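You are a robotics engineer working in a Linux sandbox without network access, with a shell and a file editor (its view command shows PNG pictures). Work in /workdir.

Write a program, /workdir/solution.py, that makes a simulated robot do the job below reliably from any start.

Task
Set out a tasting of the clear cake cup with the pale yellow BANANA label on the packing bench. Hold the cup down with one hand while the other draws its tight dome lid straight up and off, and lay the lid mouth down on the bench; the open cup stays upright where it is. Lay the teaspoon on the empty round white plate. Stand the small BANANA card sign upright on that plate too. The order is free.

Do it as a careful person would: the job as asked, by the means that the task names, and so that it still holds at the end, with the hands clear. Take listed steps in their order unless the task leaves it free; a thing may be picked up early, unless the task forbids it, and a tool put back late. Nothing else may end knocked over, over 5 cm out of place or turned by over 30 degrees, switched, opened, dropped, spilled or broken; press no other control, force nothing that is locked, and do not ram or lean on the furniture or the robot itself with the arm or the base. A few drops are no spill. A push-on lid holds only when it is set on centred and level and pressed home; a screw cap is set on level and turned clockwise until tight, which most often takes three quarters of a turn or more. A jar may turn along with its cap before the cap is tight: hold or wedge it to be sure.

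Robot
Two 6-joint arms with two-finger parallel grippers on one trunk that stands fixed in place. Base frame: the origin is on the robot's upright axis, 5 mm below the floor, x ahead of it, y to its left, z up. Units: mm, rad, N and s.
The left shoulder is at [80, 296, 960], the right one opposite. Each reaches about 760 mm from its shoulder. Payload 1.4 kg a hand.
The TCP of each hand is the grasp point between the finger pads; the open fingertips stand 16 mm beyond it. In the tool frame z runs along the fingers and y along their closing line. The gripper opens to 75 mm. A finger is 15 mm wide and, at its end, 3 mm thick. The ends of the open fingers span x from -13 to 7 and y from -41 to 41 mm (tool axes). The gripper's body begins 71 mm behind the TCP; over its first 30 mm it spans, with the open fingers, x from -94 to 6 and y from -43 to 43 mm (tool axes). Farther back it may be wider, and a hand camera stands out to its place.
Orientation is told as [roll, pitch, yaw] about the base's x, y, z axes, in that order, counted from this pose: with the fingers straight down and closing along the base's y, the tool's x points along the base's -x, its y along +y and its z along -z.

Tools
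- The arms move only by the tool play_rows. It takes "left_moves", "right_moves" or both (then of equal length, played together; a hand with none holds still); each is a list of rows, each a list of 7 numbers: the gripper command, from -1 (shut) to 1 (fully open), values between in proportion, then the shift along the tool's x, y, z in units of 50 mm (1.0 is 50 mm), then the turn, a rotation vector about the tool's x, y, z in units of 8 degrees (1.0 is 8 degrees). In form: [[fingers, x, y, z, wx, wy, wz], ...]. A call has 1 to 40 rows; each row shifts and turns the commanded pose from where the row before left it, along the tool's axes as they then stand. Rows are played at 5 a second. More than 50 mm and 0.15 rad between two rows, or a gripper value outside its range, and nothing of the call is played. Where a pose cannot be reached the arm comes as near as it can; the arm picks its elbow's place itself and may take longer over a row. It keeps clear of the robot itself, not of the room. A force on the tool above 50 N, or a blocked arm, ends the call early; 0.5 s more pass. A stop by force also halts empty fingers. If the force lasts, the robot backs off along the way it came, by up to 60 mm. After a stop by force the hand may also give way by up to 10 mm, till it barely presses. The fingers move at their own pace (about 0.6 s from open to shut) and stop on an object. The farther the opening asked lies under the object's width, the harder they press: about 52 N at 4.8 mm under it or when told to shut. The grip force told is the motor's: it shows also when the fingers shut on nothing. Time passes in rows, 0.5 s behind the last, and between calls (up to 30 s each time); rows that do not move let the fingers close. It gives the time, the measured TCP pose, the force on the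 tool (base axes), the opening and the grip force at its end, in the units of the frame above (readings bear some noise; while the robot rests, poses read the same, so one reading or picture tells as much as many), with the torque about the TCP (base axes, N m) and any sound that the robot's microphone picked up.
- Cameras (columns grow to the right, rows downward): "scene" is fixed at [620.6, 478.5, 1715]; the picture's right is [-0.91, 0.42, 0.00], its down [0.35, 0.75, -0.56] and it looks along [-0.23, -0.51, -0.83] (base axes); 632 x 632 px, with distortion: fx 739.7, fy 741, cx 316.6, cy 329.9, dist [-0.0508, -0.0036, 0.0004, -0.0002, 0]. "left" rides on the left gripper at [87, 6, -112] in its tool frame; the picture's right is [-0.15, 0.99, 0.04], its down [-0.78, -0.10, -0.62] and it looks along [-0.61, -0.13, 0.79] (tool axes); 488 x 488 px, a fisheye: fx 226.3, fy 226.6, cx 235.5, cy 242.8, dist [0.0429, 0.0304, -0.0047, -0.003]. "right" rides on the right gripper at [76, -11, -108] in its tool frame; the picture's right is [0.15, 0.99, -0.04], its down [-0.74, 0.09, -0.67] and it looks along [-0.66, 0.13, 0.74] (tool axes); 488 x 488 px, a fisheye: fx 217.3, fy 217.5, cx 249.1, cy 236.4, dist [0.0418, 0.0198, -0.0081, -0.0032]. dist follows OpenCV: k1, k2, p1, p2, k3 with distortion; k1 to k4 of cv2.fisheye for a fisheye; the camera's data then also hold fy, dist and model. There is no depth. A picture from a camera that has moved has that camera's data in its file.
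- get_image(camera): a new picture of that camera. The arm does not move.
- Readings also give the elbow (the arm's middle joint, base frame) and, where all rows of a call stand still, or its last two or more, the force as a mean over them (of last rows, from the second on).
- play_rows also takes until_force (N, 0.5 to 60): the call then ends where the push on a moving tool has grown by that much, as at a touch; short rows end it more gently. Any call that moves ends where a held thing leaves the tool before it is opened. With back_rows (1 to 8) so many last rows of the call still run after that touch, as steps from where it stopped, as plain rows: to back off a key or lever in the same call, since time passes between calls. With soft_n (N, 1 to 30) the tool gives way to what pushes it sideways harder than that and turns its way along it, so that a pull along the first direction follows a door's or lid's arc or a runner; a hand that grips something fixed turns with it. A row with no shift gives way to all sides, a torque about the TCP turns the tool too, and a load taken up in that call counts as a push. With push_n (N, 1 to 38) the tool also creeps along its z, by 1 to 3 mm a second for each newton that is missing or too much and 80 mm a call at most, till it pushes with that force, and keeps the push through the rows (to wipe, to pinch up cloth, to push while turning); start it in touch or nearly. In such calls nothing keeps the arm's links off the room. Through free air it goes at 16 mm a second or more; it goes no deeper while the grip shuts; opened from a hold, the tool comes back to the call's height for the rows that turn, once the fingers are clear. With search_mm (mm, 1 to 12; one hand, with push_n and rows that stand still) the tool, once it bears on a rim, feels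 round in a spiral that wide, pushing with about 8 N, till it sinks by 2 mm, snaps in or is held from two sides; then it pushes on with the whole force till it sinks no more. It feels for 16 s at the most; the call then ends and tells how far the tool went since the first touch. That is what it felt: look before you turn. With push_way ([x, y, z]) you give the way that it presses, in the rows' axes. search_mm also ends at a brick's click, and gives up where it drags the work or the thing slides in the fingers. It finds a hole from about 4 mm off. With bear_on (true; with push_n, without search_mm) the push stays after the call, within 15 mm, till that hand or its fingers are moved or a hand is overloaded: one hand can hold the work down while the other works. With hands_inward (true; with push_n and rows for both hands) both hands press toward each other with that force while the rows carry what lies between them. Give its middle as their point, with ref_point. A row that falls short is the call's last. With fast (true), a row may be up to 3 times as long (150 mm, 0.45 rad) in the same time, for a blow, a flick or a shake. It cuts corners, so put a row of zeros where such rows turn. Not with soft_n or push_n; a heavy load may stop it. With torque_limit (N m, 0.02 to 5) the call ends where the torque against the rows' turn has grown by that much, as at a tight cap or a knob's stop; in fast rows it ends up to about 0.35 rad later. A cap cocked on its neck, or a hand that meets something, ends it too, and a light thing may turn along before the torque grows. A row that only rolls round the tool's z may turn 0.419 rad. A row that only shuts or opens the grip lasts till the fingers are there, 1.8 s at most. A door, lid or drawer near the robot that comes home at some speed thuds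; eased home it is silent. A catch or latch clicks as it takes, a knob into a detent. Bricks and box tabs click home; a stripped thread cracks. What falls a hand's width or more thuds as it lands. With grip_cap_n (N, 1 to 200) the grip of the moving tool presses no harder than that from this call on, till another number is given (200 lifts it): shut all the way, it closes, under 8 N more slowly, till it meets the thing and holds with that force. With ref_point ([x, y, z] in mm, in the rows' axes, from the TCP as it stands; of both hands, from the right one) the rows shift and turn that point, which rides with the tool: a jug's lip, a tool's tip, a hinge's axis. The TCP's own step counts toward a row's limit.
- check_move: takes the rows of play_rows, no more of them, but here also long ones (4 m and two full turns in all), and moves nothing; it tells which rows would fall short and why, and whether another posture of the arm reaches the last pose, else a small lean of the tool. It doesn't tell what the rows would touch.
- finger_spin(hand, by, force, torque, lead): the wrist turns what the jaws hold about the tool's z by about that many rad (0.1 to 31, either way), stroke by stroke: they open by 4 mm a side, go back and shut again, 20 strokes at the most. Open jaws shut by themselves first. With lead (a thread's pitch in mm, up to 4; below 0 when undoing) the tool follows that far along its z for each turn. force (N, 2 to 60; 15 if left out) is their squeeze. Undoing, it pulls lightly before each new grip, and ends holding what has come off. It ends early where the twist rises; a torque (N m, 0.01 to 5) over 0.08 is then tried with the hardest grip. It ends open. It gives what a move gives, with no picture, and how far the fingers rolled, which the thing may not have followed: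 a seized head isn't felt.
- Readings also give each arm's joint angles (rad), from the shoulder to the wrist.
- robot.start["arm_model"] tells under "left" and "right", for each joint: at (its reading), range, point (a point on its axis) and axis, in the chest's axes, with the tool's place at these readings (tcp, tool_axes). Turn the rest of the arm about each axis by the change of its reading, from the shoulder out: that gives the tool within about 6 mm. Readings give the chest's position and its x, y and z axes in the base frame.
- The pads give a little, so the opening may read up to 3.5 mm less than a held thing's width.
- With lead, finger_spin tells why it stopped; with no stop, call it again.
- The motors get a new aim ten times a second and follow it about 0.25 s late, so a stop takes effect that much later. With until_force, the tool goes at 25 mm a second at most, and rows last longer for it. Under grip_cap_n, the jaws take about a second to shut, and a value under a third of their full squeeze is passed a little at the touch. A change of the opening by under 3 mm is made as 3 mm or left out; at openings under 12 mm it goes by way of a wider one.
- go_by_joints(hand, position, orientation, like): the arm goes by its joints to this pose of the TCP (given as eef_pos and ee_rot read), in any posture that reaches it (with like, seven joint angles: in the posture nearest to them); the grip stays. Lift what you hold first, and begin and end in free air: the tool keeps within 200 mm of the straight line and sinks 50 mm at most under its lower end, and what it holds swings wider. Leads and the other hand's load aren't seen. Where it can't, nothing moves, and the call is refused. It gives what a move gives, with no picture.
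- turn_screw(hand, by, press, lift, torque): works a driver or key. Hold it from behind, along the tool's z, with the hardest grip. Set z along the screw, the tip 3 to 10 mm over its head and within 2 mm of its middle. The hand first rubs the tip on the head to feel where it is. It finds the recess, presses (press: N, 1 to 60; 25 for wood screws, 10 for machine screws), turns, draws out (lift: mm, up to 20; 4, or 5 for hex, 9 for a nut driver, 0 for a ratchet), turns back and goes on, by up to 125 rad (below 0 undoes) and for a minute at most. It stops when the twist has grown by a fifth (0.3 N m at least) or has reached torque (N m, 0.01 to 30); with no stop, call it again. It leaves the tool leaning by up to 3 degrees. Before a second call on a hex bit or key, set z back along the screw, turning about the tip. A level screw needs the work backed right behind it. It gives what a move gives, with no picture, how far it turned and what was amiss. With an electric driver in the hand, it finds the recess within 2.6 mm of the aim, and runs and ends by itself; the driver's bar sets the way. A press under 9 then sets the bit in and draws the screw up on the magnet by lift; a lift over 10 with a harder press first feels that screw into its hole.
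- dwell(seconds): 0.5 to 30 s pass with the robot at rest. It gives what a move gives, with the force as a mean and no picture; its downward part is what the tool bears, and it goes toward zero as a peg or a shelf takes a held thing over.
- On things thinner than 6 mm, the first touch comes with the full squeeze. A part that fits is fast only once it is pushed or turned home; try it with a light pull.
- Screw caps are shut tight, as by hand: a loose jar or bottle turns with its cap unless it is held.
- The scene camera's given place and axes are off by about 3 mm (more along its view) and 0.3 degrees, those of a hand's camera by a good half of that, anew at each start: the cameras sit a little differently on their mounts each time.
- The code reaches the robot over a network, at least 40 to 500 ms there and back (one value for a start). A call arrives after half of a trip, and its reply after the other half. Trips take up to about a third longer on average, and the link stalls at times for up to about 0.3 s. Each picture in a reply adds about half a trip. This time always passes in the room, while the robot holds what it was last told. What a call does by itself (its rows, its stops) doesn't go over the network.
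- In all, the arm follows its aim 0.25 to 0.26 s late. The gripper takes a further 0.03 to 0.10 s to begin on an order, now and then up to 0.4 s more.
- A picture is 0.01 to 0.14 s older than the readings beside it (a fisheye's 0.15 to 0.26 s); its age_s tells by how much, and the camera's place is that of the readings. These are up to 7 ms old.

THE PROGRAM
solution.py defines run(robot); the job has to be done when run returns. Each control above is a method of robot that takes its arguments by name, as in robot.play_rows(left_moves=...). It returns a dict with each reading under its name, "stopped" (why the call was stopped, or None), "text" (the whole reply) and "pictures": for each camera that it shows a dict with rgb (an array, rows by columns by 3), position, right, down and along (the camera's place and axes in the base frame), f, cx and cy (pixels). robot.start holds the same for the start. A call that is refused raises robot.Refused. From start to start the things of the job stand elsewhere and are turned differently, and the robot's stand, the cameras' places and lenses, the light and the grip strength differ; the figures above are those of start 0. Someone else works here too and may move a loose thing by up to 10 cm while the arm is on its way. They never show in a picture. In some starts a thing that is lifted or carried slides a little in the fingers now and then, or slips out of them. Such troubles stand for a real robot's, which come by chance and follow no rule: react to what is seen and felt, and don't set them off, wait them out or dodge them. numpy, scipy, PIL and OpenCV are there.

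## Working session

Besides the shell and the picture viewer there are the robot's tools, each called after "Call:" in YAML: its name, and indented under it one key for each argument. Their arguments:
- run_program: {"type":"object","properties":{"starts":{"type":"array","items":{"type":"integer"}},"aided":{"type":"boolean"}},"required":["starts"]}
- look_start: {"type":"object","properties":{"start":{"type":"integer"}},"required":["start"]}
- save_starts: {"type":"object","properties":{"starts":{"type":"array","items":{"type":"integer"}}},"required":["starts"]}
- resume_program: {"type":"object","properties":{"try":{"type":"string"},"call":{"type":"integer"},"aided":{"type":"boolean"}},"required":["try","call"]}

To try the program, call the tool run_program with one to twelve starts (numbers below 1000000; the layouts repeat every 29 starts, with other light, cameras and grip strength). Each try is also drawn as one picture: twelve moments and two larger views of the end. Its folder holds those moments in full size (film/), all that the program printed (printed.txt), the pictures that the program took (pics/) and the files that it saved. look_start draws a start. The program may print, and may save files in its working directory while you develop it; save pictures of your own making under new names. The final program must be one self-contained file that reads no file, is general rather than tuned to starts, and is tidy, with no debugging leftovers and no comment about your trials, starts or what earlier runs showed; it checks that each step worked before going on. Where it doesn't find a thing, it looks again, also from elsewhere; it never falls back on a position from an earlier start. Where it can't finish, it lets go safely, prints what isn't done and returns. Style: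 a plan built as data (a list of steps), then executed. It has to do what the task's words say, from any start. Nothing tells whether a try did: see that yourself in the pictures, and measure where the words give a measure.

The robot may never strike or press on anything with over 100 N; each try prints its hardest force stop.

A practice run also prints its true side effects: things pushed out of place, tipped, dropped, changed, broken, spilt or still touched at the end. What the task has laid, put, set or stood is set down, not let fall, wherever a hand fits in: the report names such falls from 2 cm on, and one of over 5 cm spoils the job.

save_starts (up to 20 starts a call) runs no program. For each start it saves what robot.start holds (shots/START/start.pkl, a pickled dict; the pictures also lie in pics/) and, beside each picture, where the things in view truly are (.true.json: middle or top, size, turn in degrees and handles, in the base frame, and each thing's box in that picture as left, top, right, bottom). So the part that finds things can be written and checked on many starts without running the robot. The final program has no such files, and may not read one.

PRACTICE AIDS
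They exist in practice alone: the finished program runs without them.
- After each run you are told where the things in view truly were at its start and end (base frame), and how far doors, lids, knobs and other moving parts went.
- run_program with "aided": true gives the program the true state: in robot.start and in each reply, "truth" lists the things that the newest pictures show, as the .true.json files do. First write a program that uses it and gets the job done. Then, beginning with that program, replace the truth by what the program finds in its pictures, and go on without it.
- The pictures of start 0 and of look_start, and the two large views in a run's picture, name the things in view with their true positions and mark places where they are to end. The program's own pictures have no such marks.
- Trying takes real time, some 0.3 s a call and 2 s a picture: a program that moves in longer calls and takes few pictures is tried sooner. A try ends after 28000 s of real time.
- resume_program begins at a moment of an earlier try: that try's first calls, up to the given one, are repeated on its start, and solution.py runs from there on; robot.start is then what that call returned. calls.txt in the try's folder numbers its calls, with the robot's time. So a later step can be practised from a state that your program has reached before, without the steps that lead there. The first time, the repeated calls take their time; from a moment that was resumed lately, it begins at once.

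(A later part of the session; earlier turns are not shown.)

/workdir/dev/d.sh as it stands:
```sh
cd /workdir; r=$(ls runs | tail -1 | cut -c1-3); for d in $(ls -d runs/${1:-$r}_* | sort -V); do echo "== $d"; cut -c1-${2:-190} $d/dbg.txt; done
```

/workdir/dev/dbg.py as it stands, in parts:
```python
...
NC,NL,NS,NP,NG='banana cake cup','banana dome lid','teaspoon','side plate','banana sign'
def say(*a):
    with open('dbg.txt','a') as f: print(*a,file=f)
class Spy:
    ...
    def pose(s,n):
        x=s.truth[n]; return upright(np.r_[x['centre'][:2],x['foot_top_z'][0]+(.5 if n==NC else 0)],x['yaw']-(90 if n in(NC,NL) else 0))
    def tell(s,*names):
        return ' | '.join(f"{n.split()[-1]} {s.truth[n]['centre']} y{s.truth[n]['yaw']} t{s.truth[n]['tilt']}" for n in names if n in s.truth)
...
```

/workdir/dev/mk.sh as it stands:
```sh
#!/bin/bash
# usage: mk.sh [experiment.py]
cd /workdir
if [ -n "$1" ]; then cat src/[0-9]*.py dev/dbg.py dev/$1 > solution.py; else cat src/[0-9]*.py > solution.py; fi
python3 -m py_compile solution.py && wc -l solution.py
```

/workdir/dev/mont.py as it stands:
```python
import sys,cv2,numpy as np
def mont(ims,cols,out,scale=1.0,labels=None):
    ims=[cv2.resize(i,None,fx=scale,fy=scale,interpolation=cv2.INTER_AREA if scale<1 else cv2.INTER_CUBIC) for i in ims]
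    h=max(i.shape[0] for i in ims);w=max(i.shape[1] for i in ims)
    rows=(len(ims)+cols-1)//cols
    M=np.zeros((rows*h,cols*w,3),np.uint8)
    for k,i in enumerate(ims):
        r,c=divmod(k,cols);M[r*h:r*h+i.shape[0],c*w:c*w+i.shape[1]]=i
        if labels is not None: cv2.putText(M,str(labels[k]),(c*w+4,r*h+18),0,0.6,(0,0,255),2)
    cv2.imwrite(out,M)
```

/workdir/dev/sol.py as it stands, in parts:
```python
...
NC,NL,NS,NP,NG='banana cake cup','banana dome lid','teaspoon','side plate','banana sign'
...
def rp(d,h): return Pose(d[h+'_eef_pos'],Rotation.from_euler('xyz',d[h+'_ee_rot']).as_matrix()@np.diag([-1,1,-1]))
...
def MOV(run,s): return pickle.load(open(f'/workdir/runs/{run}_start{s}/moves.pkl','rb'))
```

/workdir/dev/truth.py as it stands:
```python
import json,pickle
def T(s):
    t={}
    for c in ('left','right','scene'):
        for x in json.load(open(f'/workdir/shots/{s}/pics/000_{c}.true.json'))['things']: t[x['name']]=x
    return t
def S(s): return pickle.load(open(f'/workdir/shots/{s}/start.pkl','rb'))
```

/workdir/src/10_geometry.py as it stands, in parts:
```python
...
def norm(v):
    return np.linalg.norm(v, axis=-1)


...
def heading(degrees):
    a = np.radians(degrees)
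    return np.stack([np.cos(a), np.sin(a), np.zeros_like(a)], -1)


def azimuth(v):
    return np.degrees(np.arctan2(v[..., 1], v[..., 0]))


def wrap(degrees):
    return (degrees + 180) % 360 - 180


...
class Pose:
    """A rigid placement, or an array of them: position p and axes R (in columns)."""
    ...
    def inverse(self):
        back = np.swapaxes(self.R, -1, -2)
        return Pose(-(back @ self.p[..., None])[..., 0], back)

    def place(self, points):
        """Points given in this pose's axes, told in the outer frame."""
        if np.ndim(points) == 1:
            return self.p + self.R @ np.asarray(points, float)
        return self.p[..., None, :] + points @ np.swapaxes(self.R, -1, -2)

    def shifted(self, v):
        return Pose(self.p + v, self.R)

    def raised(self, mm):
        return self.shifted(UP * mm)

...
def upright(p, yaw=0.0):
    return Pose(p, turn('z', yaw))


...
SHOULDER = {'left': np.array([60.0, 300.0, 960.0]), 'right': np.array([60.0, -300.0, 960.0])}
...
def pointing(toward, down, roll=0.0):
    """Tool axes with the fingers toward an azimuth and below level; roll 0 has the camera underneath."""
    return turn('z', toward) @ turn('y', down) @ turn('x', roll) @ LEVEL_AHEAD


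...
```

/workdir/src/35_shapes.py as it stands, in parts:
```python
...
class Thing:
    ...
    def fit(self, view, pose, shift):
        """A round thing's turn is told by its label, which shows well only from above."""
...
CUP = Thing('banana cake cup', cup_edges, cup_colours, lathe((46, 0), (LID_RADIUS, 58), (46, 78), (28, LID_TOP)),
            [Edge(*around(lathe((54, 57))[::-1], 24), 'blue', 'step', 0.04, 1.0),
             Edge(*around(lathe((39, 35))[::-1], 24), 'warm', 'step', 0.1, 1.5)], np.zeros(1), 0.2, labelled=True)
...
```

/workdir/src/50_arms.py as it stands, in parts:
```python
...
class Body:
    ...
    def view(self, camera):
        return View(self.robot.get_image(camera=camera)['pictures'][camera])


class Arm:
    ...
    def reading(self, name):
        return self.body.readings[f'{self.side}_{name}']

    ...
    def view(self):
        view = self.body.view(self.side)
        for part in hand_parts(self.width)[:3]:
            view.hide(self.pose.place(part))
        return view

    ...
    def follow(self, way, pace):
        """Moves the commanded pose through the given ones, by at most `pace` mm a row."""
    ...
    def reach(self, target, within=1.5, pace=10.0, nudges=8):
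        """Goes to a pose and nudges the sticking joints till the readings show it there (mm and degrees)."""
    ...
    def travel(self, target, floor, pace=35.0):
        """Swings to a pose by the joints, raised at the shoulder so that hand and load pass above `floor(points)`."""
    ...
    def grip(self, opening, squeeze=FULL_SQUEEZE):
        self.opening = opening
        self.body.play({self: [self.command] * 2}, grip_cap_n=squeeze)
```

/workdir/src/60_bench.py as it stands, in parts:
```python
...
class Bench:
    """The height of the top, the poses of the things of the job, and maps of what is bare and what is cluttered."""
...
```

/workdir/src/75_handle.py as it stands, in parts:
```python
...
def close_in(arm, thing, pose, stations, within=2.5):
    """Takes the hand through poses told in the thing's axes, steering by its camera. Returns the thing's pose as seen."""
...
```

```bash
cd /workdir && ls runs/00*_start0 runs/012* | head -120 | tr '\n' ' '; ls dev; cat > dev/h4.py <<'E'
exec(open('/workdir/dev/sol.py').read())
for run,s in (('012',0),('012',5)):
    M=MOV(run,s); print(run,s); last=None
    for i,(k,r) in enumerate(M):
        t={x['name']:x for x in r['truth']}
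        row=(round(r['left_width']),round(r['right_width']),r.get('heard'))
        if row!=last and i>8:
            L=rp(r,'left'); R=rp(r,'right')
            print(i,'L %.1f %.0fN dn%.0f'%(r['left_width'],r['left_grip_force'],-np.degrees(np.arcsin(L.R[2,2]))),'R %.1f %.0fN dn%.0f z%.0f'%(r['right_width'],r['right_grip_force'],-np.degrees(np.arcsin(R.R[2,2])),R.p[2]),k.get('grip_cap_n'),r.get('heard'),*[(t[n]['centre'],t[n]['tilt']) for n in (NC,NL) if n in t])
        last=row
E
python3 dev/h4.py; for r in 001 002 003 004 005 006 007 008 009; do echo == $r; head -c 700 runs/${r}_start0/printed.txt | cut -c1-150 | head -5; done
```

```text
runs/003_start0: calls.txt film film.png log.pkl pics printed.txt solution.py  runs/004_start0: calls.txt film film.png log.pkl pics printed.txt solution.py  runs/005_start0: calls.txt film film.png log.pkl pics printed.txt solution.py  runs/006_start0: calls.txt film film.png log.pkl pics printed.txt solution.py  runs/007_start0: calls.txt film film.png log.pkl pics printed.txt solution.py  runs/008_start0: calls.txt film film.png log.pkl pics printed.txt solution.py  runs/009_start0: D.pkl calls.txt film film.png log.pkl pics printed.txt solution.py  runs/012_start0: calls.txt dbg.txt film film.png log.pkl moves.pkl pics printed.txt solution.py  runs/012_start5: calls.txt dbg.txt film film.png log.pkl moves.pkl pics printed.txt solution.py a1.py
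a2.py
a3.py
a4.py
a5.py
a6.py
a7.py
a8.py
b1.py
c1.py
c2.py
c2.sh
c3.py
d.sh
dbg.py
e1.py
e2.py
e3.py
e4.py
e5.py
e6.py
e7.py
f0.py
f1.py
f2.py
f3.py
g1.py
g2.py
g3.py
g4.py
g5.py
g6.py
g7.py
g8.py
h1.py
h2.py
h3.py
lib0.py
list.txt
m0.png
m12.png
m24.png
mk.sh
mont.py
pics.py
show.py
sol.py
trk.py
truth.py
vis0.py
z.png
z20.png
z24.png
z_cup.png
z_sign.png
z_spoon.png
012 0
19 L 72.2 8N dn50 R 75.0 0N dn58 z1126 4 None ([512.0, 225.0, 933.0], 0) ([512.0, 225.0, 980.0], 0)
20 L 69.5 30N dn50 R 75.0 0N dn58 z1126 30 None ([513.0, 224.0, 933.0], 0) ([513.0, 224.0, 980.0], 0)
21 L 68.8 48N dn50 R 75.0 0N dn58 z1126 200 None ([513.0, 224.0, 933.0], 0) ([513.0, 224.0, 980.0], 0)
22 L 68.8 48N dn50 R 22.1 0N dn1 z999 None None ([513.0, 224.0, 933.0], 0) ([513.0, 224.0, 979.0], 0)
23 L 68.5 48N dn50 R 22.1 0N dn1 z974 None None ([513.0, 224.0, 933.0], 0) ([513.0, 224.0, 979.0], 0)
27 L 67.6 43N dn50 R 12.0 8N dn-1 z974 5 None ([514.0, 225.0, 933.0], 0) ([514.0, 225.0, 979.0], 0)
28 L 67.4 42N dn50 R 10.8 52N dn-1 z974 200 None ([514.0, 225.0, 933.0], 0) ([514.0, 225.0, 980.0], 0)
32 L 66.7 48N dn50 R 7.8 52N dn-5 z991 None pop ([514.0, 224.0, 933.0], 0) ([517.0, 227.0, 991.0], 8)
33 L 67.4 51N dn49 R 7.8 52N dn-5 z991 None None ([515.0, 224.0, 933.0], 0) ([517.0, 227.0, 991.0], 8)
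34 L 75.0 0N dn49 R 7.8 52N dn-5 z991 200.0 None ([515.0, 224.0, 933.0], 0) ([517.0, 227.0, 991.0], 8)
012 5
15 L 72.7 3N dn55 R 75.0 0N dn58 z1126 4 None ([565.0, 203.0, 929.0], 0) ([565.0, 203.0, 976.0], 0)
16 L 66.9 27N dn55 R 75.0 0N dn58 z1126 30 None ([567.0, 201.0, 929.0], 1) ([567.0, 201.0, 976.0], 1)
17 L 66.0 48N dn55 R 75.0 0N dn58 z1126 200 None ([567.0, 201.0, 929.0], 1) ([567.0, 201.0, 976.0], 1)
18 L 65.8 47N dn55 R 21.9 0N dn0 z1001 None None ([567.0, 201.0, 929.0], 1) ([567.0, 201.0, 976.0], 1)
28 L 65.3 44N dn55 R 22.0 0N dn0 z967 None None ([567.0, 201.0, 929.0], 1) ([568.0, 201.0, 976.0], 1)
30 L 65.2 44N dn55 R 12.1 8N dn-0 z970 5 None ([568.0, 201.0, 929.0], 1) ([568.0, 201.0, 976.0], 1)
31 L 65.1 43N dn55 R 10.8 52N dn-0 z970 200 None ([568.0, 201.0, 929.0], 1) ([568.0, 200.0, 976.0], 1)
39 L 63.8 47N dn55 R 7.8 52N dn-12 z1048 None pop ([567.0, 200.0, 929.0], 0) ([568.0, 196.0, 1058.0], 9)
40 L 63.7 46N dn54 R 7.8 52N dn-12 z1049 None None ([566.0, 200.0, 930.0], 1) ([569.0, 196.0, 1059.0], 9)
41 L 74.8 0N dn54 R 7.8 52N dn-12 z1049 200.0 None ([567.0, 199.0, 929.0], 0) ([569.0, 196.0, 1059.0], 9)
== 001
== 002
== 003
<class 'list'> ['stopped', 'text', 'time', 'left_eef_pos', 'left_ee_rot', 'left_wrist_force', 'left_wrist_torque', 'left_width', 'left_grip_force', 'l
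t1.6 left cmd[ 298.3  243.7 1055.3] err[  3.1   1.1 -21.7] rerr[-0.1 -0.2  0.1] F[-4.4, 0.9, -1.9] w75.0 g0.0 
time: 1.6
left_eef_pos: [301.4, 244.8, 1033.6]
left_ee_rot: [-0.012, -0.002, 0.0]
== 004
t1.4 left cmd[ 298.3  243.7 1015.3] err[ 3.6  1.1 -2.7] rerr[-0.1 -0.1  0.1] F[-5.1, -0.7, -2.9] w75.0 g0.0 
t2.9 right cmd[ 306.6 -300.9 1014.5] err[ 0.1  0.5 -2.2] rerr[-0.   0.1 -0.1] F[-3.9, -0.1, -3.1] w75.0 g0.1 
t6.1 right cmd[ 381.7   74.3 1105. ] err[ 2.6 -5.   5.3] rerr[ 0.1 -0.3  0.3] F[-2.4, -3.6, 0.4] w10.6 g0.0 
t7.6 right cmd[ 420.8  119.8 1005. ] err[-2.8 -5.   0.5] rerr[-0.4  0.2  0.3] F[-3.0, -4.2, 1.1] w10.6 g0.0 
t9.6 left cmd[ 452.  226. 1065.] err[-1.8  0.7 -3.4] rerr[-0.2  0.7  0.4] F[-0.6, 0.6, 0.6] w75.0 g0.0 
== 005
t1.4 left cmd[ 298.3  243.7 1015.3] err[ 3.6  1.1 -2.7] rerr[-0.1 -0.1  0.1] F[-5.1, -0.7, -2.9] w75.0 g0.0 
[-0.414, 0.335, 0.0, 1.588, 1.15, 0.855, 1.682]
t8.0 left cmd[475.6 291.6 945. ] err[-1.6  2.1  6.5] rerr[ 0.6 -0.8 -0.1] F[0.2, 1.4, 1.7] w75.0 g0.1 
t11.0 left cmd[497.5 252.2 945. ] err[-4.3 -0.3  3.5] rerr[-0.3  0.  -0.3] F[-6.0, -0.3, 0.4] w75.0 g0.0 
     banana cake cup [518.0, 222.0, 933.0] yaw -93.0 tilt 0 [905.0, 961.0]
== 006
t9.4 left cmd[475.6 291.6 945. ] err[-0.   3.5  5.1] rerr[ 0.4 -1.1 -0.3] F[0.2, 0.6, 1.9] w75.0 g0.1 
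t12.2 left cmd[495.5 255.7 941. ] err[-0.9  1.4  7.3] rerr[-0.3 -1.  -0. ] F[-0.6, 0.6, 2.2] w75.0 g0.0 
     banana cake cup [519.0, 221.0, 933.0] yaw -93.0 tilt 0 [904.0, 961.0]
t17.2 right cmd[459.5 153.4 988.1] err[-1.3 -3.5  2.4] rerr[-0.4  0.   0. ] F[-3.4, -4.2, 1.4] w49.9 g0.1 
t19.7 right cmd[479.3 176.  983.1] err[ 0.9 -3.4  6.3] rerr[ 0.2 -0.9 -0.1] F[-4.3, -4.4, 0.6] w49.9 g0.0 
== 007
t12.3 left cmd[495.5 255.7 939. ] err[-1.7  1.2  7. ] rerr[-0.2 -0.9 -0.4] F[-1.5, 0.1, 1.5] w75.0 g0.0 
t15.1 left cmd[495.5 255.7 939. ] err[-0.   0.7  5.9] rerr[-0.1 -0.9 -0.1] F[-0.6, 0.0, 1.0] w59.6 g8.0 
t16.5 left cmd[495.5 255.7 939. ] err[-0.   0.7  5.9] rerr[-0.1 -0.9 -0.1] F[-1.3, 0.6, 0.7] w57.0 g35.6 
     banana cake cup [525.0, 221.0, 933.0] yaw -93.0 tilt 0 [905.0, 961.0]
t25.7 right cmd[480.7 174.3 966. ] err[ 0.5 -2.3  4.4] rerr[ 0.  -0.3  0.1] F[-2.4, -4.2, 2.0] w24.6 g0.0 
== 008
  left tcp[-46.1  -0.5  42.6] az125.7 pitch44.7 roll-1.0 q[53 19 25 26 28] true[512.0, 226.0, 933.0] -97.0 0
  left tcp[-44.   -1.1  43.2] az126.0 pitch45.6 roll-0.2 q[47 21 28 31 28] true[512.0, 226.0, 933.0] -97.0 0
  4 t19.9 z946.9 Fz0.2 w69.5 g6.2 
   t23.5 z946.9 Fz0.6 w69.5 g5.8 
  8 t24.4 z946.9 Fz-0.4 w69.5 g5.9 
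== 009
  left tcp[-41.7  -0.7  44.4] az125.1 pitch46.2 roll-0.5 q[54 25 31 28 33] true[512.0, 225.0, 933.0] -97.0 0
  4 t22.6 z946.4 Fz0.3 w70.2 g17.2 
  30 t24.0 z946.6 Fz-0.7 w69.0 g29.4 
  right tcp[-64.8   6.9  58.2] az-119.8 pitch6.5 roll1.2 q[67 41  8 31 53 52] true[515.0, 224.0, 933.0] -99.0 0
  right tcp[-67.4   5.5  53.8] az-121.4 pitch-0.6 roll-0.1 q[49 41 13 34 41 29] true[516.0, 225.0, 933.0] -99.0 0head: cannot open 'runs/001_start0/printed.txt' for reading: No such file or directory
head: cannot open 'runs/002_start0/printed.txt' for reading: No such file or directory
```

```bash
cd /workdir && for r in 005 006 007 008 009; do echo == $r; grep -v "^ *\[" runs/${r}_start0/printed.txt | sed 's/rerr\[[^]]*\]//; s/ err\[[^]]*\]//; s/banana //g; s/ q\[[^]]*\]//' | cut -c1-110 | head -34; done
```

```text
== 005
t1.4 left cmd[ 298.3  243.7 1015.3]  F[-5.1, -0.7, -2.9] w75.0 g0.0 
t8.0 left cmd[475.6 291.6 945. ]  F[0.2, 1.4, 1.7] w75.0 g0.1 
t11.0 left cmd[497.5 252.2 945. ]  F[-6.0, -0.3, 0.4] w75.0 g0.0 
     cake cup [518.0, 222.0, 933.0] yaw -93.0 tilt 0 [905.0, 961.0]
t13.9 left cmd[497.5 252.2 945. ]  F[-0.9, -0.3, 0.9] w67.4 g6.3 
t15.7 left cmd[497.5 252.2 945. ]  F[-2.1, -0.5, 0.5] w66.0 g19.7 
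t18.3 left cmd[497.5 252.2 970. ]  F[-1.9, -1.2, -1.6] w62.1 g17.6 
     cake cup [520.0, 221.0, 940.0] yaw -93.0 tilt 9 [901.0, 978.0]
     cake cup [526.0, 219.0, 933.0] yaw -93.0 tilt 0 [904.0, 961.0]
t26.7 left cmd[506.6 291.4 945. ]  F[3.5, 1.7, 1.9] w75.0 g0.1 
t29.8 left cmd[518.2 248.  945. ]  F[7.2, 4.1, -0.3] w75.0 g0.1 
     cake cup [532.0, 212.0, 933.0] yaw -88.0 tilt 0 [904.0, 961.0]
t36.5 left cmd[518.2 248.  945. ]  F[2.2, 2.2, -0.7] w0.5 g0.0 
t38.4 left cmd[518.2 248.  945. ]  F[2.8, 1.7, 0.1] w0.5 g0.1 
t40.4 left cmd[518.2 248.  970. ]  F[2.5, 2.0, -1.6] w0.5 g0.1 
     cake cup [542.0, 194.0, 933.0] yaw -92.0 tilt 0 [904.0, 961.0]
     cake cup [542.0, 194.0, 933.0] yaw -92.0 tilt 0 [904.0, 961.0]
t48.2 left cmd[544.6 269.  945. ]  F[3.7, 5.8, 7.5] w74.5 g0.1 
t51.3 left cmd[543. 224. 945.]  F[7.3, 8.0, 6.8] w74.8 g0.0 
     cake cup [542.0, 194.0, 933.0] yaw -92.0 tilt 0 [904.0, 961.0]
t58.0 left cmd[543. 224. 945.]  F[-1.3, 1.8, 6.2] w0.0 g0.6 
t59.8 left cmd[543. 224. 945.]  F[-0.5, 3.1, 6.0] w0.0 g0.8 
t61.9 left cmd[543. 224. 970.]  F[-3.8, -1.3, -0.6] w0.0 g0.0 
     cake cup [553.0, 180.0, 933.0] yaw -96.0 tilt 0 [905.0, 961.0]
     cake cup [553.0, 179.0, 933.0] yaw -95.0 tilt 0 [905.0, 961.0]
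== 006
t9.4 left cmd[475.6 291.6 945. ]  F[0.2, 0.6, 1.9] w75.0 g0.1 
t12.2 left cmd[495.5 255.7 941. ]  F[-0.6, 0.6, 2.2] w75.0 g0.0 
     cake cup [519.0, 221.0, 933.0] yaw -93.0 tilt 0 [904.0, 961.0]
t17.2 right cmd[459.5 153.4 988.1]  F[-3.4, -4.2, 1.4] w49.9 g0.1 
t19.7 right cmd[479.3 176.  983.1]  F[-4.3, -4.4, 0.6] w49.9 g0.0 
t20.8 right cmd[478.6 178.6 978. ]  F[-5.1, -6.1, 0.9] w49.9 g0.1 
     cake cup [519.0, 221.0, 933.0] yaw -93.0 tilt 0 [905.0, 961.0]
t27.6 right cmd[478.6 178.6 978. ]  F[-1.9, -1.5, 1.1] w8.1 g6.9 
     cake cup [519.0, 222.0, 939.0] yaw -92.0 tilt 9 [901.0, 978.0]
     dome lid [523.0, 228.0, 986.0] yaw -92.0 tilt 9 [956.0, 1016.0]
t30.3 left cmd[495.5 255.7 941. ]  F[-3.2, -0.7, 1.1] w60.0 g9.0 
t31.1 right cmd[478.6 178.6 986. ]  F[3.7, 1.7, -0.7] w4.8 g10.3 
t31.1 left cmd[495.5 255.7 941. ]  F[-2.8, -0.5, 1.1] w60.0 g9.3 
     cake cup [522.0, 219.0, 943.0] yaw -94.0 tilt 13 [901.0, 984.0]
     dome lid [526.0, 230.0, 988.0] yaw -94.0 tilt 13 [954.0, 1022.0]
t32.7 right cmd[478.6 178.6 994. ]  F[0.2, 0.3, -1.7] w4.8 g10.7 
t32.7 left cmd[495.5 255.7 941. ]  F[-3.3, 0.0, 0.3] w59.1 g12.3 
     cake cup [522.0, 219.0, 942.0] yaw -94.0 tilt 13 [901.0, 984.0]
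     dome lid [527.0, 229.0, 988.0] yaw -94.0 tilt 13 [954.0, 1022.0]
t33.7 right cmd[ 478.6  178.6 1002. ]  F[-0.4, -0.3, -3.1] w4.8 g10.9 
t33.7 left cmd[495.5 255.7 941. ]  F[-3.0, 0.5, 1.1] w59.1 g11.2 
     cake cup [522.0, 219.0, 942.0] yaw -94.0 tilt 13 [901.0, 983.0]
     dome lid [527.0, 228.0, 988.0] yaw -94.0 tilt 13 [954.0, 1021.0]
t34.8 right cmd[ 478.6  178.6 1010. ]  F[0.8, 0.4, -2.5] w4.8 g11.2 
t34.8 left cmd[495.5 255.7 941. ]  F[-2.1, -0.8, 0.6] w58.9 g10.5 
     cake cup [522.0, 218.0, 942.0] yaw -95.0 tilt 13 [901.0, 983.0]
     dome lid [526.0, 227.0, 988.0] yaw -95.0 tilt 13 [954.0, 1021.0]
t35.8 right cmd[ 478.6  178.6 1018. ]  F[2.3, 3.4, -2.9] w4.8 g10.7 
t35.8 left cmd[495.5 255.7 941. ]  F[-2.5, -1.5, 0.2] w58.9 g10.5 
     cake cup [521.0, 217.0, 942.0] yaw -95.0 tilt 13 [901.0, 984.0]
     dome lid [525.0, 226.0, 988.0] yaw -95.0 tilt 13 [954.0, 1022.0]
t36.9 right cmd[ 478.6  178.6 1026. ]  F[0.7, -0.8, -3.9] w4.6 g9.5 
t36.9 left cmd[495.5 255.7 941. ]  F[-3.4, -1.7, 0.7] w58.7 g9.2 
     cake cup [520.0, 215.0, 944.0] yaw -95.0 tilt 15 [902.0, 986.0]
== 007
t12.3 left cmd[495.5 255.7 939. ]  F[-1.5, 0.1, 1.5] w75.0 g0.0 
t15.1 left cmd[495.5 255.7 939. ]  F[-0.6, 0.0, 1.0] w59.6 g8.0 
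t16.5 left cmd[495.5 255.7 939. ]  F[-1.3, 0.6, 0.7] w57.0 g35.6 
     cake cup [525.0, 221.0, 933.0] yaw -93.0 tilt 0 [905.0, 961.0]
t25.7 right cmd[480.7 174.3 966. ]  F[-2.4, -4.2, 2.0] w24.6 g0.0 
     cake cup [525.0, 221.0, 933.0] yaw -93.0 tilt 0 [905.0, 961.0]
t27.8 right cmd[480.7 174.3 966. ]  F[-2.2, -3.8, 2.3] w3.7 g52.1 
     cake cup [526.0, 220.0, 934.0] yaw -92.0 tilt 2 [904.0, 965.0]
t29.0 left cmd[492.5 256.8 930.2]  F[-2.4, 0.2, 3.0] w56.6 g32.7 
t30.3 right cmd[482.  175.5 986.9]  F[-2.3, -2.9, -2.3] w3.5 g51.7 
    dq [ 0.2 -0.2  0.  -1.  -0.8  0.2  0.2] [0.06, -0.12, 0.07] []
     cake cup [526.0, 220.0, 935.0] yaw -92.0 tilt 3 [903.0, 967.0]
     dome lid [525.0, 222.0, 982.0] yaw -92.0 tilt 3 [959.0, 1004.0]
t31.5 left cmd[489.5 257.8 921.4]  F[-1.1, 1.0, 5.7] w55.9 g29.2 
t32.8 right cmd[ 483.3  176.8 1007.8]  F[-2.2, -3.3, -1.6] w3.0 g51.6 
    dq [ 0.2 -0.7  0.  -1.7 -2.1 -0.   0.5] [0.12, -0.1, 0.04] []
     cake cup [527.0, 219.0, 936.0] yaw -92.0 tilt 5 [903.0, 969.0]
     dome lid [525.0, 223.0, 983.0] yaw -92.0 tilt 5 [959.0, 1007.0]
t34.0 left cmd[486.5 258.9 912.6]  F[0.6, 0.8, 7.6] w55.2 g37.7 
t35.3 right cmd[ 484.6  178.  1028.7]  F[-3.7, -3.8, -1.1] w2.5 g51.6 
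    dq [ 0.2 -1.3  0.  -1.9 -3.8  0.3  1. ] [-0.15, 0.06, 0.02] []
     cake cup [528.0, 220.0, 942.0] yaw -92.0 tilt 12 [900.0, 983.0]
     dome lid [524.0, 229.0, 988.0] yaw -92.0 tilt 12 [954.0, 1021.0]
t37.5 left cmd[491.7 262.8 920.4]  F[0.6, 0.1, -0.1] w0.0 g12.4 stopped in row 1 (left hand): the held thing l
t38.7 right cmd[ 485.9  179.3 1049.6]  F[-0.6, -0.2, -1.2] w0.9 g51.9 
    dq [ 0.2 -1.7  0.  -1.6 -3.  -0.1  0.5] [0.02, 0.0, 0.03] []
     cake cup [527.0, 209.0, 952.0] yaw -88.0 tilt 31 [898.0, 1007.0]
     dome lid [531.0, 232.0, 993.0] yaw -88.0 tilt 31 [943.0, 1042.0]
t40.4 left cmd[480.6 261.  895.1]  F[0.8, 0.6, 7.2] w0.0 g12.8 
t41.6 right cmd[ 487.2  180.5 1070.5]  F[-2.4, -2.9, -1.8] w0.9 g51.8 
    dq [ 0.3 -1.8  0.  -1.3 -3.8 -0.   0.7] [-0.05, 0.01, 0.06] []
     cake cup [531.0, 213.0, 972.0] yaw -88.0 tilt 30 [919.0, 1025.0]
     dome lid [535.0, 236.0, 1013.0] yaw -89.0 tilt 30 [965.0, 1060.0]
t42.8 left cmd[477.6 262.  886.3]  F[-3.0, 0.5, 8.2] w0.0 g13.2 
== 008
  left tcp[-46.1  -0.5  42.6] az125.7 pitch44.7 roll-1.0 true[512.0, 226.0, 933.0] -97.0 0
  left tcp[-44.   -1.1  43.2] az126.0 pitch45.6 roll-0.2 true[512.0, 226.0, 933.0] -97.0 0
  4 t19.9 z946.9 Fz0.2 w69.5 g6.2 
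   t23.5 z946.9 Fz0.6 w69.5 g5.8 
  8 t24.4 z946.9 Fz-0.4 w69.5 g5.9 
   t28.0 z946.9 Fz0.8 w69.5 g5.5 
  16 t29.4 z946.8 Fz0.8 w68.3 g13.4 
   t33.0 z946.8 Fz0.3 w68.3 g13.2 
  30 t34.4 z946.8 Fz0.0 w67.9 g29.4 
   t38.0 z946.8 Fz-0.6 w67.6 g28.9 
  200 t38.9 z946.9 Fz0.5 w66.9 g48.1 
   t42.5 z946.9 Fz0.5 w66.9 g47.6 
  left tcp[-43.7  -0.3  42.1] az128.3 pitch43.6 roll-0.4 true[512.0, 226.0, 933.0] -98.0 0
  down t43.8 z946.1 Fz3.7 w66.7 g47.5 
  down t44.9 z945.1 Fz4.8 w66.0 g43.6 
  down t46.4 z943.1 Fz6.5 w65.1 g48.8 
  down t47.5 z942.4 Fz8.5 w64.9 g48.7 
  down t48.6 z941.5 Fz10.7 w64.9 g47.3 
  left tcp[-44.7  -0.5  41.9] az128.2 pitch37.4 roll0.4 true[520.0, 215.0, 933.0] -99.0 1
  left tcp[-46.6  -1.1  44.6] az125.2 pitch45.2 roll-0.9 true[522.0, 215.0, 933.0] -99.0 0
  left tcp[-43.5  -0.4  42.3] az126.2 pitch45.2 roll-0.2 true[522.0, 215.0, 933.0] -99.0 0
  4 t64.5 z944.9 Fz0.4 w71.3 g2.8 
   t68.2 z944.9 Fz-0.3 w71.3 g3.1 
  12 t69.5 z945.0 Fz0.8 w69.7 g7.7 
   t73.2 z945.0 Fz-0.6 w69.7 g7.5 
  left tcp[-43.6  -0.7  41.6] az127.3 pitch44.9 roll-0.4 true[522.0, 214.0, 933.0] -100.0 0
  down t74.5 z944.3 Fz3.3 w69.7 g7.4 
  down t75.5 z943.2 Fz5.5 w69.7 g7.1 
  down t77.1 z941.0 Fz6.1 w68.5 g11.0 
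  down t78.2 z939.7 Fz8.1 w68.3 g9.4 
  down t79.2 z937.9 Fz9.7 w68.1 g8.3 
  left tcp[-45.3  -0.6  38.8] az126.5 pitch37.5 roll-2.3 true[530.0, 204.0, 933.0] -100.0 0
== 009
  left tcp[-41.7  -0.7  44.4] az125.1 pitch46.2 roll-0.5 true[512.0, 225.0, 933.0] -97.0 0
  4 t22.6 z946.4 Fz0.3 w70.2 g17.2 
  30 t24.0 z946.6 Fz-0.7 w69.0 g29.4 
  right tcp[-64.8   6.9  58.2] az-119.8 pitch6.5 roll1.2 true[515.0, 224.0, 933.0] -99.0 0
  right tcp[-67.4   5.5  53.8] az-121.4 pitch-0.6 roll-0.1 true[516.0, 225.0, 933.0] -99.0 0
  5 t45.5 z970.7 Fz2.6 w5.8 g6.7 
  200 t46.3 z970.9 Fz1.1 w5.1 g52.0 
  right tcp[-65.8   5.1  60.1] az-120.1 pitch0.3 roll3.5 true[517.0, 225.0, 934.0] -98.0 1
  2.0 left t47.9 z946.4 Fz2.9 w67.4 g27.4 
  2.0 right t47.9 z972.4 Fz-1.7 w4.8 g52.0 
  right tcp[-64.9   4.7  60.4] az-121.0 pitch0.2 roll3.6 true[517.0, 225.0, 934.0] -98.0 1
  3.5 left t49.4 z946.2 Fz4.5 w67.4 g26.9 
  3.5 right t49.4 z973.8 Fz-0.8 w4.8 g51.6 
  right tcp[-64.4   4.3  60.2] az-121.0 pitch-0.0 roll3.9 true[517.0, 225.0, 935.0] -98.0 2
  5.0 left t51.5 z946.0 Fz5.6 w66.7 g29.6 
  5.0 right t51.5 z977.2 Fz-2.0 w4.4 g52.7 
  right tcp[-67.7   4.5  57.9] az-122.4 pitch-5.1 roll3.6 true[518.0, 225.0, 937.0] -98.0 5
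  6.5 left t53.0 z943.4 Fz6.3 w62.6 g27.9 
  6.5 right t53.0 z1020.4 Fz-0.4 w2.1 g51.8 
  right tcp[-62.6   7.3 108.6] az-120.1 pitch-11.2 roll-1.4 true[518.0, 224.0, 933.0] -99.0 0
     cake cup [518.0, 224.0, 933.0] yaw -99.0 tilt 0 [904.0, 961.0]
     dome lid [526.0, 231.0, 1014.0] yaw -99.0 tilt 22 [971.0, 1057.0]
```

```bash
cd /workdir && cat > dev/h5.py <<'E'
import numpy as np
from scipy.optimize import linprog
def hd(a): a=np.radians(a); return np.array([np.cos(a),np.sin(a),0])
Z=np.array([0,0,1.])
def cone(n,mu):
    a=np.cross(n,(0.3,0.5,0.8)); a/=np.linalg.norm(a); b=np.cross(n,a)
    return [n+mu*(np.cos(t)*a+np.sin(t)*b) for t in np.linspace(0,2*np.pi,32,endpoint=False)]
def solve(th,mu,mub,P=6,W=1,zt=40,Sp=20,tw=8):
    cols=[];tag=[]
    def add(p,n,m,t):
        for f in cone(n,m): cols.append(np.r_[f,np.cross(p,f)]); tag.append(t)
    add(np.array([-32,36,zt]),hd(-54),mu,1); add(np.array([-32,-36,zt]),hd(54),mu,2)
    for a in range(0,360,36): add(50.5*hd(a),Z,mub,0)
    u=hd(180-th); w=np.cross(Z,u)
    for s in(-1,1):
        add(49*u+57*Z+s*tw/2*w,Z,mu,3); add(49*u+67*Z+s*tw/2*w,-.803*u-.596*Z,mu,4)
    A=np.array(cols).T; tag=np.array(tag); n=len(tag); pull=tag>=3
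    Aeq=np.c_[np.r_[A,[A[2]*pull],[A[2]*((tag==3)*1.-(tag==4))/2]],np.zeros(8)]; beq=np.r_[0,0,W,0,0,0,P,Sp]
    Aub=[np.r_[(hd(a)@A[:3])*pull,-1] for a in range(0,360,10)]+[np.r_[A[1]*((tag==2)*1.-(tag==1))/2,0],np.r_[-A[2]*((tag==1)|(tag==2)),0]]
    r=linprog(np.r_[np.full(n,1e-3),1],Aub,[0]*36+[48,25],Aeq,beq)
    if r.status: return '      --       '
    x=r.x[:-1]; B=A[:2]@(x*pull)
    return '%4.1f@%4.0f S%2.0f V%2.0f'%(r.x[-1],np.degrees(np.arctan2(B[1],B[0]))%360,Aub[-2]@r.x,Aub[-1]@r.x)
for mub in(.3,.5,.8):
  for mu in(.52,.58,.65):
    print(mub,mu,' | '.join(solve(th,mu,mub) for th in(0,54,72,90,126,162,180)))
E
python3 dev/h5.py; cat > dev/h4.py <<'E'
exec(open('/workdir/dev/sol.py').read())
for run,s,a,b in (('012',0,26,34),('012',5,29,41)):
    M=MOV(run,s); print([(r['right_wrist_force'][2],r['right_eef_pos'][2],r['left_wrist_force'][2]) for k,r in M[a:b]])
E
python3 dev/h4.py
```

```text
0.3 0.52       --        |       --        | 17.0@ 219 S24 V18 | 13.3@ 208 S24 V17 | 15.3@ 202 S34 V25 |       --        |       --       
0.3 0.58  3.7@ 185 S11 V 7 |  4.1@ 175 S12 V 8 |  4.8@ 175 S13 V 9 |  6.0@ 194 S17 V12 |  8.1@ 189 S31 V19 |       --        |       --       
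0.3 0.65  2.3@ 185 S16 V 7 |  2.4@ 175 S15 V 8 |  2.6@ 175 S18 V10 |  2.9@ 175 S22 V12 |  3.5@ 168 S30 V17 |  4.1@ 175 S41 V24 |  4.1@ 185 S48 V24
0.5 0.52       --        |  5.1@ 176 S12 V 8 |  5.6@ 177 S14 V10 |  6.4@ 185 S17 V12 |  7.7@ 182 S25 V17 |  9.2@ 178 S35 V23 |  9.2@ 180 S31 V23
0.5 0.58  3.3@ 185 S12 V 7 |  3.6@ 175 S13 V 9 |  3.8@ 175 S15 V11 |  4.0@ 175 S17 V13 |  4.4@ 175 S26 V17 |  4.9@ 175 S35 V22 |  4.8@ 185 S34 V21
0.5 0.65  0.2@ 185 S48 V25 |  0.4@ 175 S48 V25 |  0.4@ 175 S48 V25 |  0.4@ 175 S48 V25 |  0.2@ 175 S48 V25 |  0.2@ 185 S48 V25 |  0.2@ 185 S48 V25
0.8 0.52       --        |  3.9@ 175 S34 V25 |  3.9@ 175 S34 V25 |  3.8@ 175 S34 V25 |  3.8@ 175 S34 V25 |  3.8@ 175 S34 V25 |  3.8@ 175 S34 V25
0.8 0.58  0.0@ 220 S31 V22 |  0.0@ 250 S35 V25 |  0.1@ 175 S35 V25 |  0.0@ 165 S36 V25 |  0.0@ 189 S32 V23 |  0.0@ 301 S31 V22 |  0.0@ 222 S31 V22
0.8 0.65  0.0@ 198 S15 V11 |  0.0@ 236 S18 V14 |  0.0@  14 S19 V15 |  0.0@ 292 S19 V15 |  0.0@  30 S16 V15 |  0.0@ 200 S15 V15 |  0.0@ 250 S15 V15
[(1.7, 969.5, -0.2), (0.8, 973.8, -0.1), (0.6, 973.9, 0.3), (1.3, 973.8, 12.8), (1.4, 974.2, 12.3), (-0.3, 974.9, 12.2), (-3.1, 990.6, 14.6), (-2.7, 990.6, -0.1)]
[(1.8, 966.4, 0.1), (1.9, 969.8, -0.1), (1.1, 969.8, 0.2), (1.7, 969.2, 9.2), (-1.5, 970.2, 9.4), (0.2, 970.3, 11.8), (-4.9, 971.3, 12.0), (-4.0, 972.2, 9.5), (-5.2, 972.7, 11.2), (-6.9, 973.6, 14.7), (0.5, 1047.9, 15.6), (-0.5, 1048.8, 0.4)]
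```

```bash
cd /workdir && cat > dev/h6.py <<'E'
def rel(arm,cup,frame):
    s=CUP.fit(arm.view(),cup,4); r=(s.pose@frame).inverse()@arm.pose
    return 'q%.2f tip %s dn %.0f'%(s.quality,r.place((0,0,16)),-np.degrees(np.arcsin(r.R[2,2])))
def work(spy,b):
    bench=Bench(); bench.level=spy.pose(NP).p[2]; L,R=b.arms
    cup=spy.pose(NC); radial=azimuth(cup.p-SHOULDER['right'])
    k=np.round(wrap(radial-8+180-cup.yaw)/36)*36; frame=upright((0,0,0),k-180)
    spy.tag='pinch'; R.opening=30
    def at(r,z): return frame@Pose((-r-16,0,z),pointing(0,-2,-90))
    R.travel(cup@at(95,95),bench.high_road)
    cup=close_in(R,CUP,cup,[at(95,95),at(75,67),at(63,65)],1.5)
    R.reach(cup@at(51,65),1,nudges=5); R.reach(cup@at(43,65),1,nudges=3); say(rel(R,cup,frame),spy.tell(NC))
    for cap in (5,12,25,200):
        R.grip(0,cap); say(' cap',cap,R.width,R.reading('grip_force'),spy.tell(NC))
        if cap==25:
            c=R.command; R.follow([c.raised(70)],6); R.view(); say(' up',R.width,spy.tell(NC)); R.follow([c],6)
    R.follow([c.raised(70)],6); R.view(); say(' up',R.width,spy.tell(NC)); R.follow([c],6)
E
bash dev/mk.sh h6.py
```

```text
1172 solution.py
```

Call:
run_program:
  starts: [2,15,7,18]
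  aided: true

```text
start 2: the program ran to its end; ended at 53 s after 34 calls; force stops 0; side effects: cup banana was moved or tipped; picture: runs/020_start2/film.png
truly, at the start (base frame, mm): banana cake cup middle [551.0, 234.0, 919.0], turned -87.0 degrees; teaspoon middle [553.0, 118.0, 898.0], turned 5.0 degrees; side plate middle [495.0, -54.0, 901.0], turned 11.0 degrees; banana sign middle [556.0, -291.0, 916.0], turned 32.0 degrees; small banana cake middle [551.0, 234.0, 925.0], turned -59.0 degrees; banana dome lid middle [551.0, 234.0, 966.0], turned -87.0 degrees; right bench cupboard door middle [405.0, -398.0, 501.0], turned to 0.0 degrees (shut 0.0, open 108.0); spare silk sunflower middle [725.0, -303.0, 942.0], turned 89.0 degrees; bud pot middle [722.0, -303.0, 917.0], turned 90.0 degrees; left bench cupboard door middle [410.0, 169.0, 501.0], turned to 0.0 degrees (shut 0.0, open 108.0); cream jug middle [683.0, -131.0, 941.0], turned 129.0 degrees; glass of glaze middle [661.0, 70.0, 934.0], turned 116.0 degrees
truly, at the end (base frame, mm): banana cake cup middle [574.0, 275.0, 919.0], turned -85.0 degrees; teaspoon middle [553.0, 118.0, 898.0], turned 5.0 degrees; side plate middle [495.0, -54.0, 901.0], turned 11.0 degrees; banana sign middle [556.0, -291.0, 916.0], turned 32.0 degrees; banana dome lid middle [574.0, 275.0, 966.0], turned -85.0 degrees; small banana cake middle [574.0, 275.0, 925.0], turned -57.0 degrees; glass of glaze middle [661.0, 70.0, 934.0], turned 116.0 degrees; microwave timer dial middle [780.0, 58.0, 988.0], turned to 0.0 degrees (shut 0.0, open 300.0); microwave door middle [810.0, 287.0, 1032.0], turned to 0.0 degrees (shut 0.0, open 100.0); microwave power dial middle [780.0, 58.0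, 1086.0], turned to 180.0 degrees (shut 0.0, open 180.0); cream jug middle [683.0, -131.0, 941.0], turned 129.0 degrees
truly, parts that move: right bench cupboard door turns from 0 (shut) to 108 (open) degrees: 0 at the start, 0 to 0 on the way, 0 at the end; left bench cupboard door turns from 0 (shut) to 108 (open) degrees: 0 at the start, 0 to 0 on the way, 0 at the end; microwave door turns from 0 (shut) to 100 (open) degrees: 0 at the start, 0 to 0 on the way, 0 at the end; microwave timer dial turns from 0 (shut) to 300 (open) degrees: 0 at the start, 0 to 0 on the way, 0 at the end; microwave power dial turns from 0 (shut) to 180 (open) degrees: 180 at the start, 180 to 180 on the way, 180 at the end

start 15: the program ran to its end; ended at 56 s after 45 calls; force stops 0; side effects: none; picture: runs/020_start15/film.png
truly, at the start (base frame, mm): banana cake cup middle [560.0, 266.0, 938.0], turned -67.0 degrees; teaspoon middle [619.0, 184.0, 917.0], turned 7.0 degrees; side plate middle [548.0, -105.0, 920.0], turned 100.0 degrees; banana sign middle [449.0, -288.0, 934.0], turned -49.0 degrees; small banana cake middle [560.0, 266.0, 944.0], turned -39.0 degrees; banana dome lid middle [560.0, 266.0, 985.0], turned -67.0 degrees; left bench cupboard door middle [430.0, 193.0, 520.0], turned to 0.0 degrees (shut 0.0, open 108.0); right bench cupboard door middle [464.0, -373.0, 520.0], turned to 0.0 degrees (shut 0.0, open 108.0)
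truly, at the end (base frame, mm): banana cake cup middle [587.0, 279.0, 938.0], turned -65.0 degrees; teaspoon middle [619.0, 184.0, 917.0], turned 7.0 degrees; side plate middle [548.0, -105.0, 920.0], turned 100.0 degrees; banana sign middle [449.0, -288.0, 934.0], turned -49.0 degrees; banana dome lid middle [587.0, 279.0, 985.0], turned -65.0 degrees; small banana cake middle [588.0, 279.0, 944.0], turned -37.0 degrees; glass of glaze middle [734.0, 97.0, 952.0], turned 111.0 degrees; microwave timer dial middle [808.0, 108.0, 1007.0], turned to 0.0 degrees (shut 0.0, open 300.0); microwave door middle [821.0, 339.0, 1051.0], turned to 0.0 degrees (shut 0.0, open 100.0); microwave power dial middle [808.0, 108.0, 1104.0], turned to 180.0 degrees (shut 0.0, open 180.0); cream jug middle [746.0, -99.0, 960.0], turned 153.0 degrees
truly, parts that move: left bench cupboard door turns from 0 (shut) to 108 (open) degrees: 0 at the start, 0 to 0 on the way, 0 at the end; right bench cupboard door turns from 0 (shut) to 108 (open) degrees: 0 at the start, 0 to 0 on the way, 0 at the end; microwave timer dial turns from 0 (shut) to 300 (open) degrees: 0 at the start, 0 to 0 on the way, 0 at the end; microwave power dial turns from 0 (shut) to 180 (open) degrees: 180 at the start, 180 to 180 on the way, 180 at the end; microwave door turns from 0 (shut) to 100 (open) degrees: 0 at the start, 0 to 0 on the way, 0 at the end

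start 7: the program ran to its end; ended at 46 s after 32 calls; force stops 0; side effects: the hand isn't clear of spoon; picture: runs/020_start7/film.png
truly, at the start (base frame, mm): banana cake cup middle [511.0, 146.0, 938.0], turned -79.0 degrees; teaspoon middle [409.0, 35.0, 917.0], turned 135.0 degrees; side plate middle [460.0, -155.0, 920.0], turned 89.0 degrees; banana sign middle [514.0, -306.0, 935.0], turned -132.0 degrees; banana dome lid middle [511.0, 146.0, 984.0], turned -79.0 degrees; small banana cake middle [511.0, 146.0, 944.0], turned -51.0 degrees; carrot dome lid middle [595.0, -594.0, 984.0], turned -57.0 degrees; small carrot cake middle [595.0, -594.0, 944.0], turned -130.0 degrees; carrot cake cup middle [595.0, -594.0, 938.0], turned -57.0 degrees
truly, at the end (base frame, mm): banana cake cup middle [534.0, 166.0, 938.0], turned -71.0 degrees; teaspoon middle [409.0, 35.0, 917.0], turned 135.0 degrees; side plate middle [460.0, -155.0, 920.0], turned 89.0 degrees; banana sign middle [514.0, -306.0, 935.0], turned -132.0 degrees; banana dome lid middle [534.0, 166.0, 984.0], turned -71.0 degrees; small banana cake middle [534.0, 166.0, 944.0], turned -45.0 degrees; glass of glaze middle [668.0, -82.0, 952.0], turned 67.0 degrees; microwave timer dial middle [738.0, -15.0, 1007.0], turned to 0.0 degrees (shut 0.0, open 300.0); microwave power dial middle [738.0, -15.0, 1104.0], turned to 180.0 degrees (shut 0.0, open 180.0); microwave door middle [768.0, 214.0, 1051.0], turned to 0.0 degrees (shut 0.0, open 100.0); cream jug middle [648.0, -198.0, 960.0], turned -138.0 degrees
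truly, parts that move: microwave door turns from 0 (shut) to 100 (open) degrees: 0 at the start, 0 to 0 on the way, 0 at the end; microwave timer dial turns from 0 (shut) to 300 (open) degrees: 0 at the start, 0 to 0 on the way, 0 at the end; microwave power dial turns from 0 (shut) to 180 (open) degrees: 180 at the start, 180 to 180 on the way, 180 at the end

start 18: the program ran to its end; ended at 45 s after 31 calls; force stops 0; side effects: the hand isn't clear of cup banana; picture: runs/020_start18/film.png
truly, at the start (base frame, mm): banana cake cup middle [567.0, 274.0, 937.0], turned -103.0 degrees; teaspoon middle [525.0, 103.0, 916.0], turned -50.0 degrees; side plate middle [530.0, -65.0, 919.0], turned 76.0 degrees; banana sign middle [555.0, -336.0, 933.0], turned -175.0 degrees; small banana cake middle [567.0, 274.0, 943.0], turned -75.0 degrees; banana dome lid middle [567.0, 274.0, 984.0], turned -103.0 degrees; right bench cupboard door middle [437.0, -391.0, 519.0], turned to 0.0 degrees (shut 0.0, open 108.0); left bench cupboard door middle [440.0, 176.0, 519.0], turned to 0.0 degrees (shut 0.0, open 108.0)
truly, at the end (base frame, mm): banana cake cup middle [575.0, 277.0, 937.0], turned -100.0 degrees; teaspoon middle [525.0, 103.0, 916.0], turned -50.0 degrees; side plate middle [530.0, -65.0, 919.0], turned 76.0 degrees; banana sign middle [555.0, -336.0, 933.0], turned -175.0 degrees; banana dome lid middle [575.0, 277.0, 984.0], turned -100.0 degrees; small banana cake middle [576.0, 278.0, 943.0], turned -72.0 degrees; glass of glaze middle [715.0, 50.0, 951.0], turned 48.0 degrees; microwave door middle [839.0, 296.0, 1050.0], turned to 0.0 degrees (shut 0.0, open 100.0); microwave timer dial middle [811.0, 67.0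, 1006.0], turned to 0.0 degrees (shut 0.0, open 300.0); microwave power dial middle [811.0, 67.0, 1103.0], turned to 180.0 degrees (shut 0.0, open 180.0); cream jug middle [759.0, -88.0, 959.0], turned 174.0 degrees
truly, parts that move: right bench cupboard door turns from 0 (shut) to 108 (open) degrees: 0 at the start, 0 to 0 on the way, 0 at the end; left bench cupboard door turns from 0 (shut) to 108 (open) degrees: 0 at the start, 0 to 0 on the way, 0 at the end; microwave timer dial turns from 0 (shut) to 300 (open) degrees: 0 at the start, 0 to 0 on the way, 0 at the end; microwave door turns from 0 (shut) to 100 (open) degrees: 0 at the start, 0 to 0 on the way, 0 at the end; microwave power dial turns from 0 (shut) to 180 (open) degrees: 180 at the start, 180 to 180 on the way, 180 at the end
```

```bash
cd /workdir && bash dev/d.sh "" 120
```

```text
== runs/020_start2
q0.30 tip [-44.8  -0.6  65.7] dn -3 cup [551.0, 234.0, 919.0] y-87.0 t0
 cap 5 6.8 3.7 cup [552.0, 237.0, 920.0] y-85.0 t1
 cap 12 0.0 2.7 cup [574.0, 275.0, 919.0] y-85.0 t0
 cap 25 0.0 1.5 cup [574.0, 275.0, 919.0] y-85.0 t0
 up 0.0 cup [574.0, 275.0, 919.0] y-85.0 t0
 cap 200 0.0 2.4 cup [574.0, 275.0, 919.0] y-85.0 t0
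 up 0.0 cup [574.0, 275.0, 919.0] y-85.0 t0
== runs/020_start7
q0.35 tip [-46.7  -0.7  61.9] dn -1 cup [513.0, 148.0, 938.0] y-80.0 t0
 cap 5 0.0 7.5 cup [534.0, 166.0, 938.0] y-71.0 t0
 cap 12 0.0 7.7 cup [534.0, 166.0, 938.0] y-71.0 t0
 cap 25 0.0 7.8 cup [534.0, 166.0, 938.0] y-71.0 t0
 up 0.0 cup [534.0, 166.0, 938.0] y-71.0 t0
 cap 200 0.0 8.3 cup [534.0, 166.0, 938.0] y-71.0 t0
 up 0.0 cup [534.0, 166.0, 938.0] y-71.0 t0
== runs/020_start15
q0.31 tip [-44.2   0.2  64.9] dn -1 cup [562.0, 267.0, 938.0] y-68.0 t0
 cap 5 11.3 3.3 cup [562.0, 268.0, 938.0] y-68.0 t0
 cap 12 0.0 0.1 cup [587.0, 279.0, 938.0] y-65.0 t0
 cap 25 0.0 0.1 cup [587.0, 279.0, 938.0] y-65.0 t0
 up 0.0 cup [587.0, 279.0, 938.0] y-65.0 t0
 cap 200 0.0 0.1 cup [587.0, 279.0, 938.0] y-65.0 t0
 up 0.0 cup [587.0, 279.0, 938.0] y-65.0 t0
== runs/020_start18
q0.28 tip [-45.3   0.7  65.7] dn -2 cup [570.0, 275.0, 937.0] y-103.0 t0
 cap 5 0.0 43.9 cup [575.0, 277.0, 937.0] y-100.0 t0
 cap 12 0.0 44.2 cup [575.0, 277.0, 937.0] y-100.0 t0
 cap 25 0.0 43.9 cup [575.0, 277.0, 937.0] y-100.0 t0
 up 0.0 cup [575.0, 277.0, 937.0] y-100.0 t0
 cap 200 0.0 43.8 cup [575.0, 277.0, 937.0] y-100.0 t0
 up 0.0 cup [575.0, 277.0, 937.0] y-100.0 t0
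```

```bash
cd /workdir && cat > dev/h7.py <<'E'
def work(spy,b):
    bench=Bench(); bench.level=spy.pose(NP).p[2]; L,R=b.arms
    cup=spy.pose(NC); radial=azimuth(cup.p-SHOULDER['right'])
    k=np.round(wrap(radial-8+180-cup.yaw)/36)*36; frame=upright((0,0,0),k-180); d=heading(cup.yaw+k-180)
    spy.tag='pinch'; R.opening=30
    def at(r,z,dn=-2): return frame@Pose((-r-16,0,z),pointing(0,dn,-90))
    R.travel(cup@at(95,95),bench.high_road)
    cup=close_in(R,CUP,cup,[at(95,95)],1.5)
    for z,dn,ops in ((66,-2,(24,19,15.5,12,8.5,5,0)),(67,-5,(24,20.5,17,13.5,10,6.5,0))):
        R.grip(32)
        cup=close_in(R,CUP,cup,[at(75,z,dn),at(63,z,dn)],1.5)
        R.reach(cup@at(51,z,dn),1,nudges=5); R.reach(cup@at(42,z,dn),1,nudges=3); c=spy.pose(NC).p; p=R.pose.p
        for op in ops:
            R.grip(op); say(op,'w',R.width,'F',R.reading('grip_force'),'moved %.0f'%((spy.pose(NC).p-c)@d),'t',spy.truth[NC]['tilt'],spy.truth[NL]['foot_top_z'],'hand %.1f %.1f'%((R.pose.p-p)@d,R.pose.p[2]-p[2]))
            if 0<op<14: R.view()
        cup=cup.shifted(spy.pose(NC).p-c)
E
bash dev/mk.sh h7.py
```

```text
1171 solution.py
```

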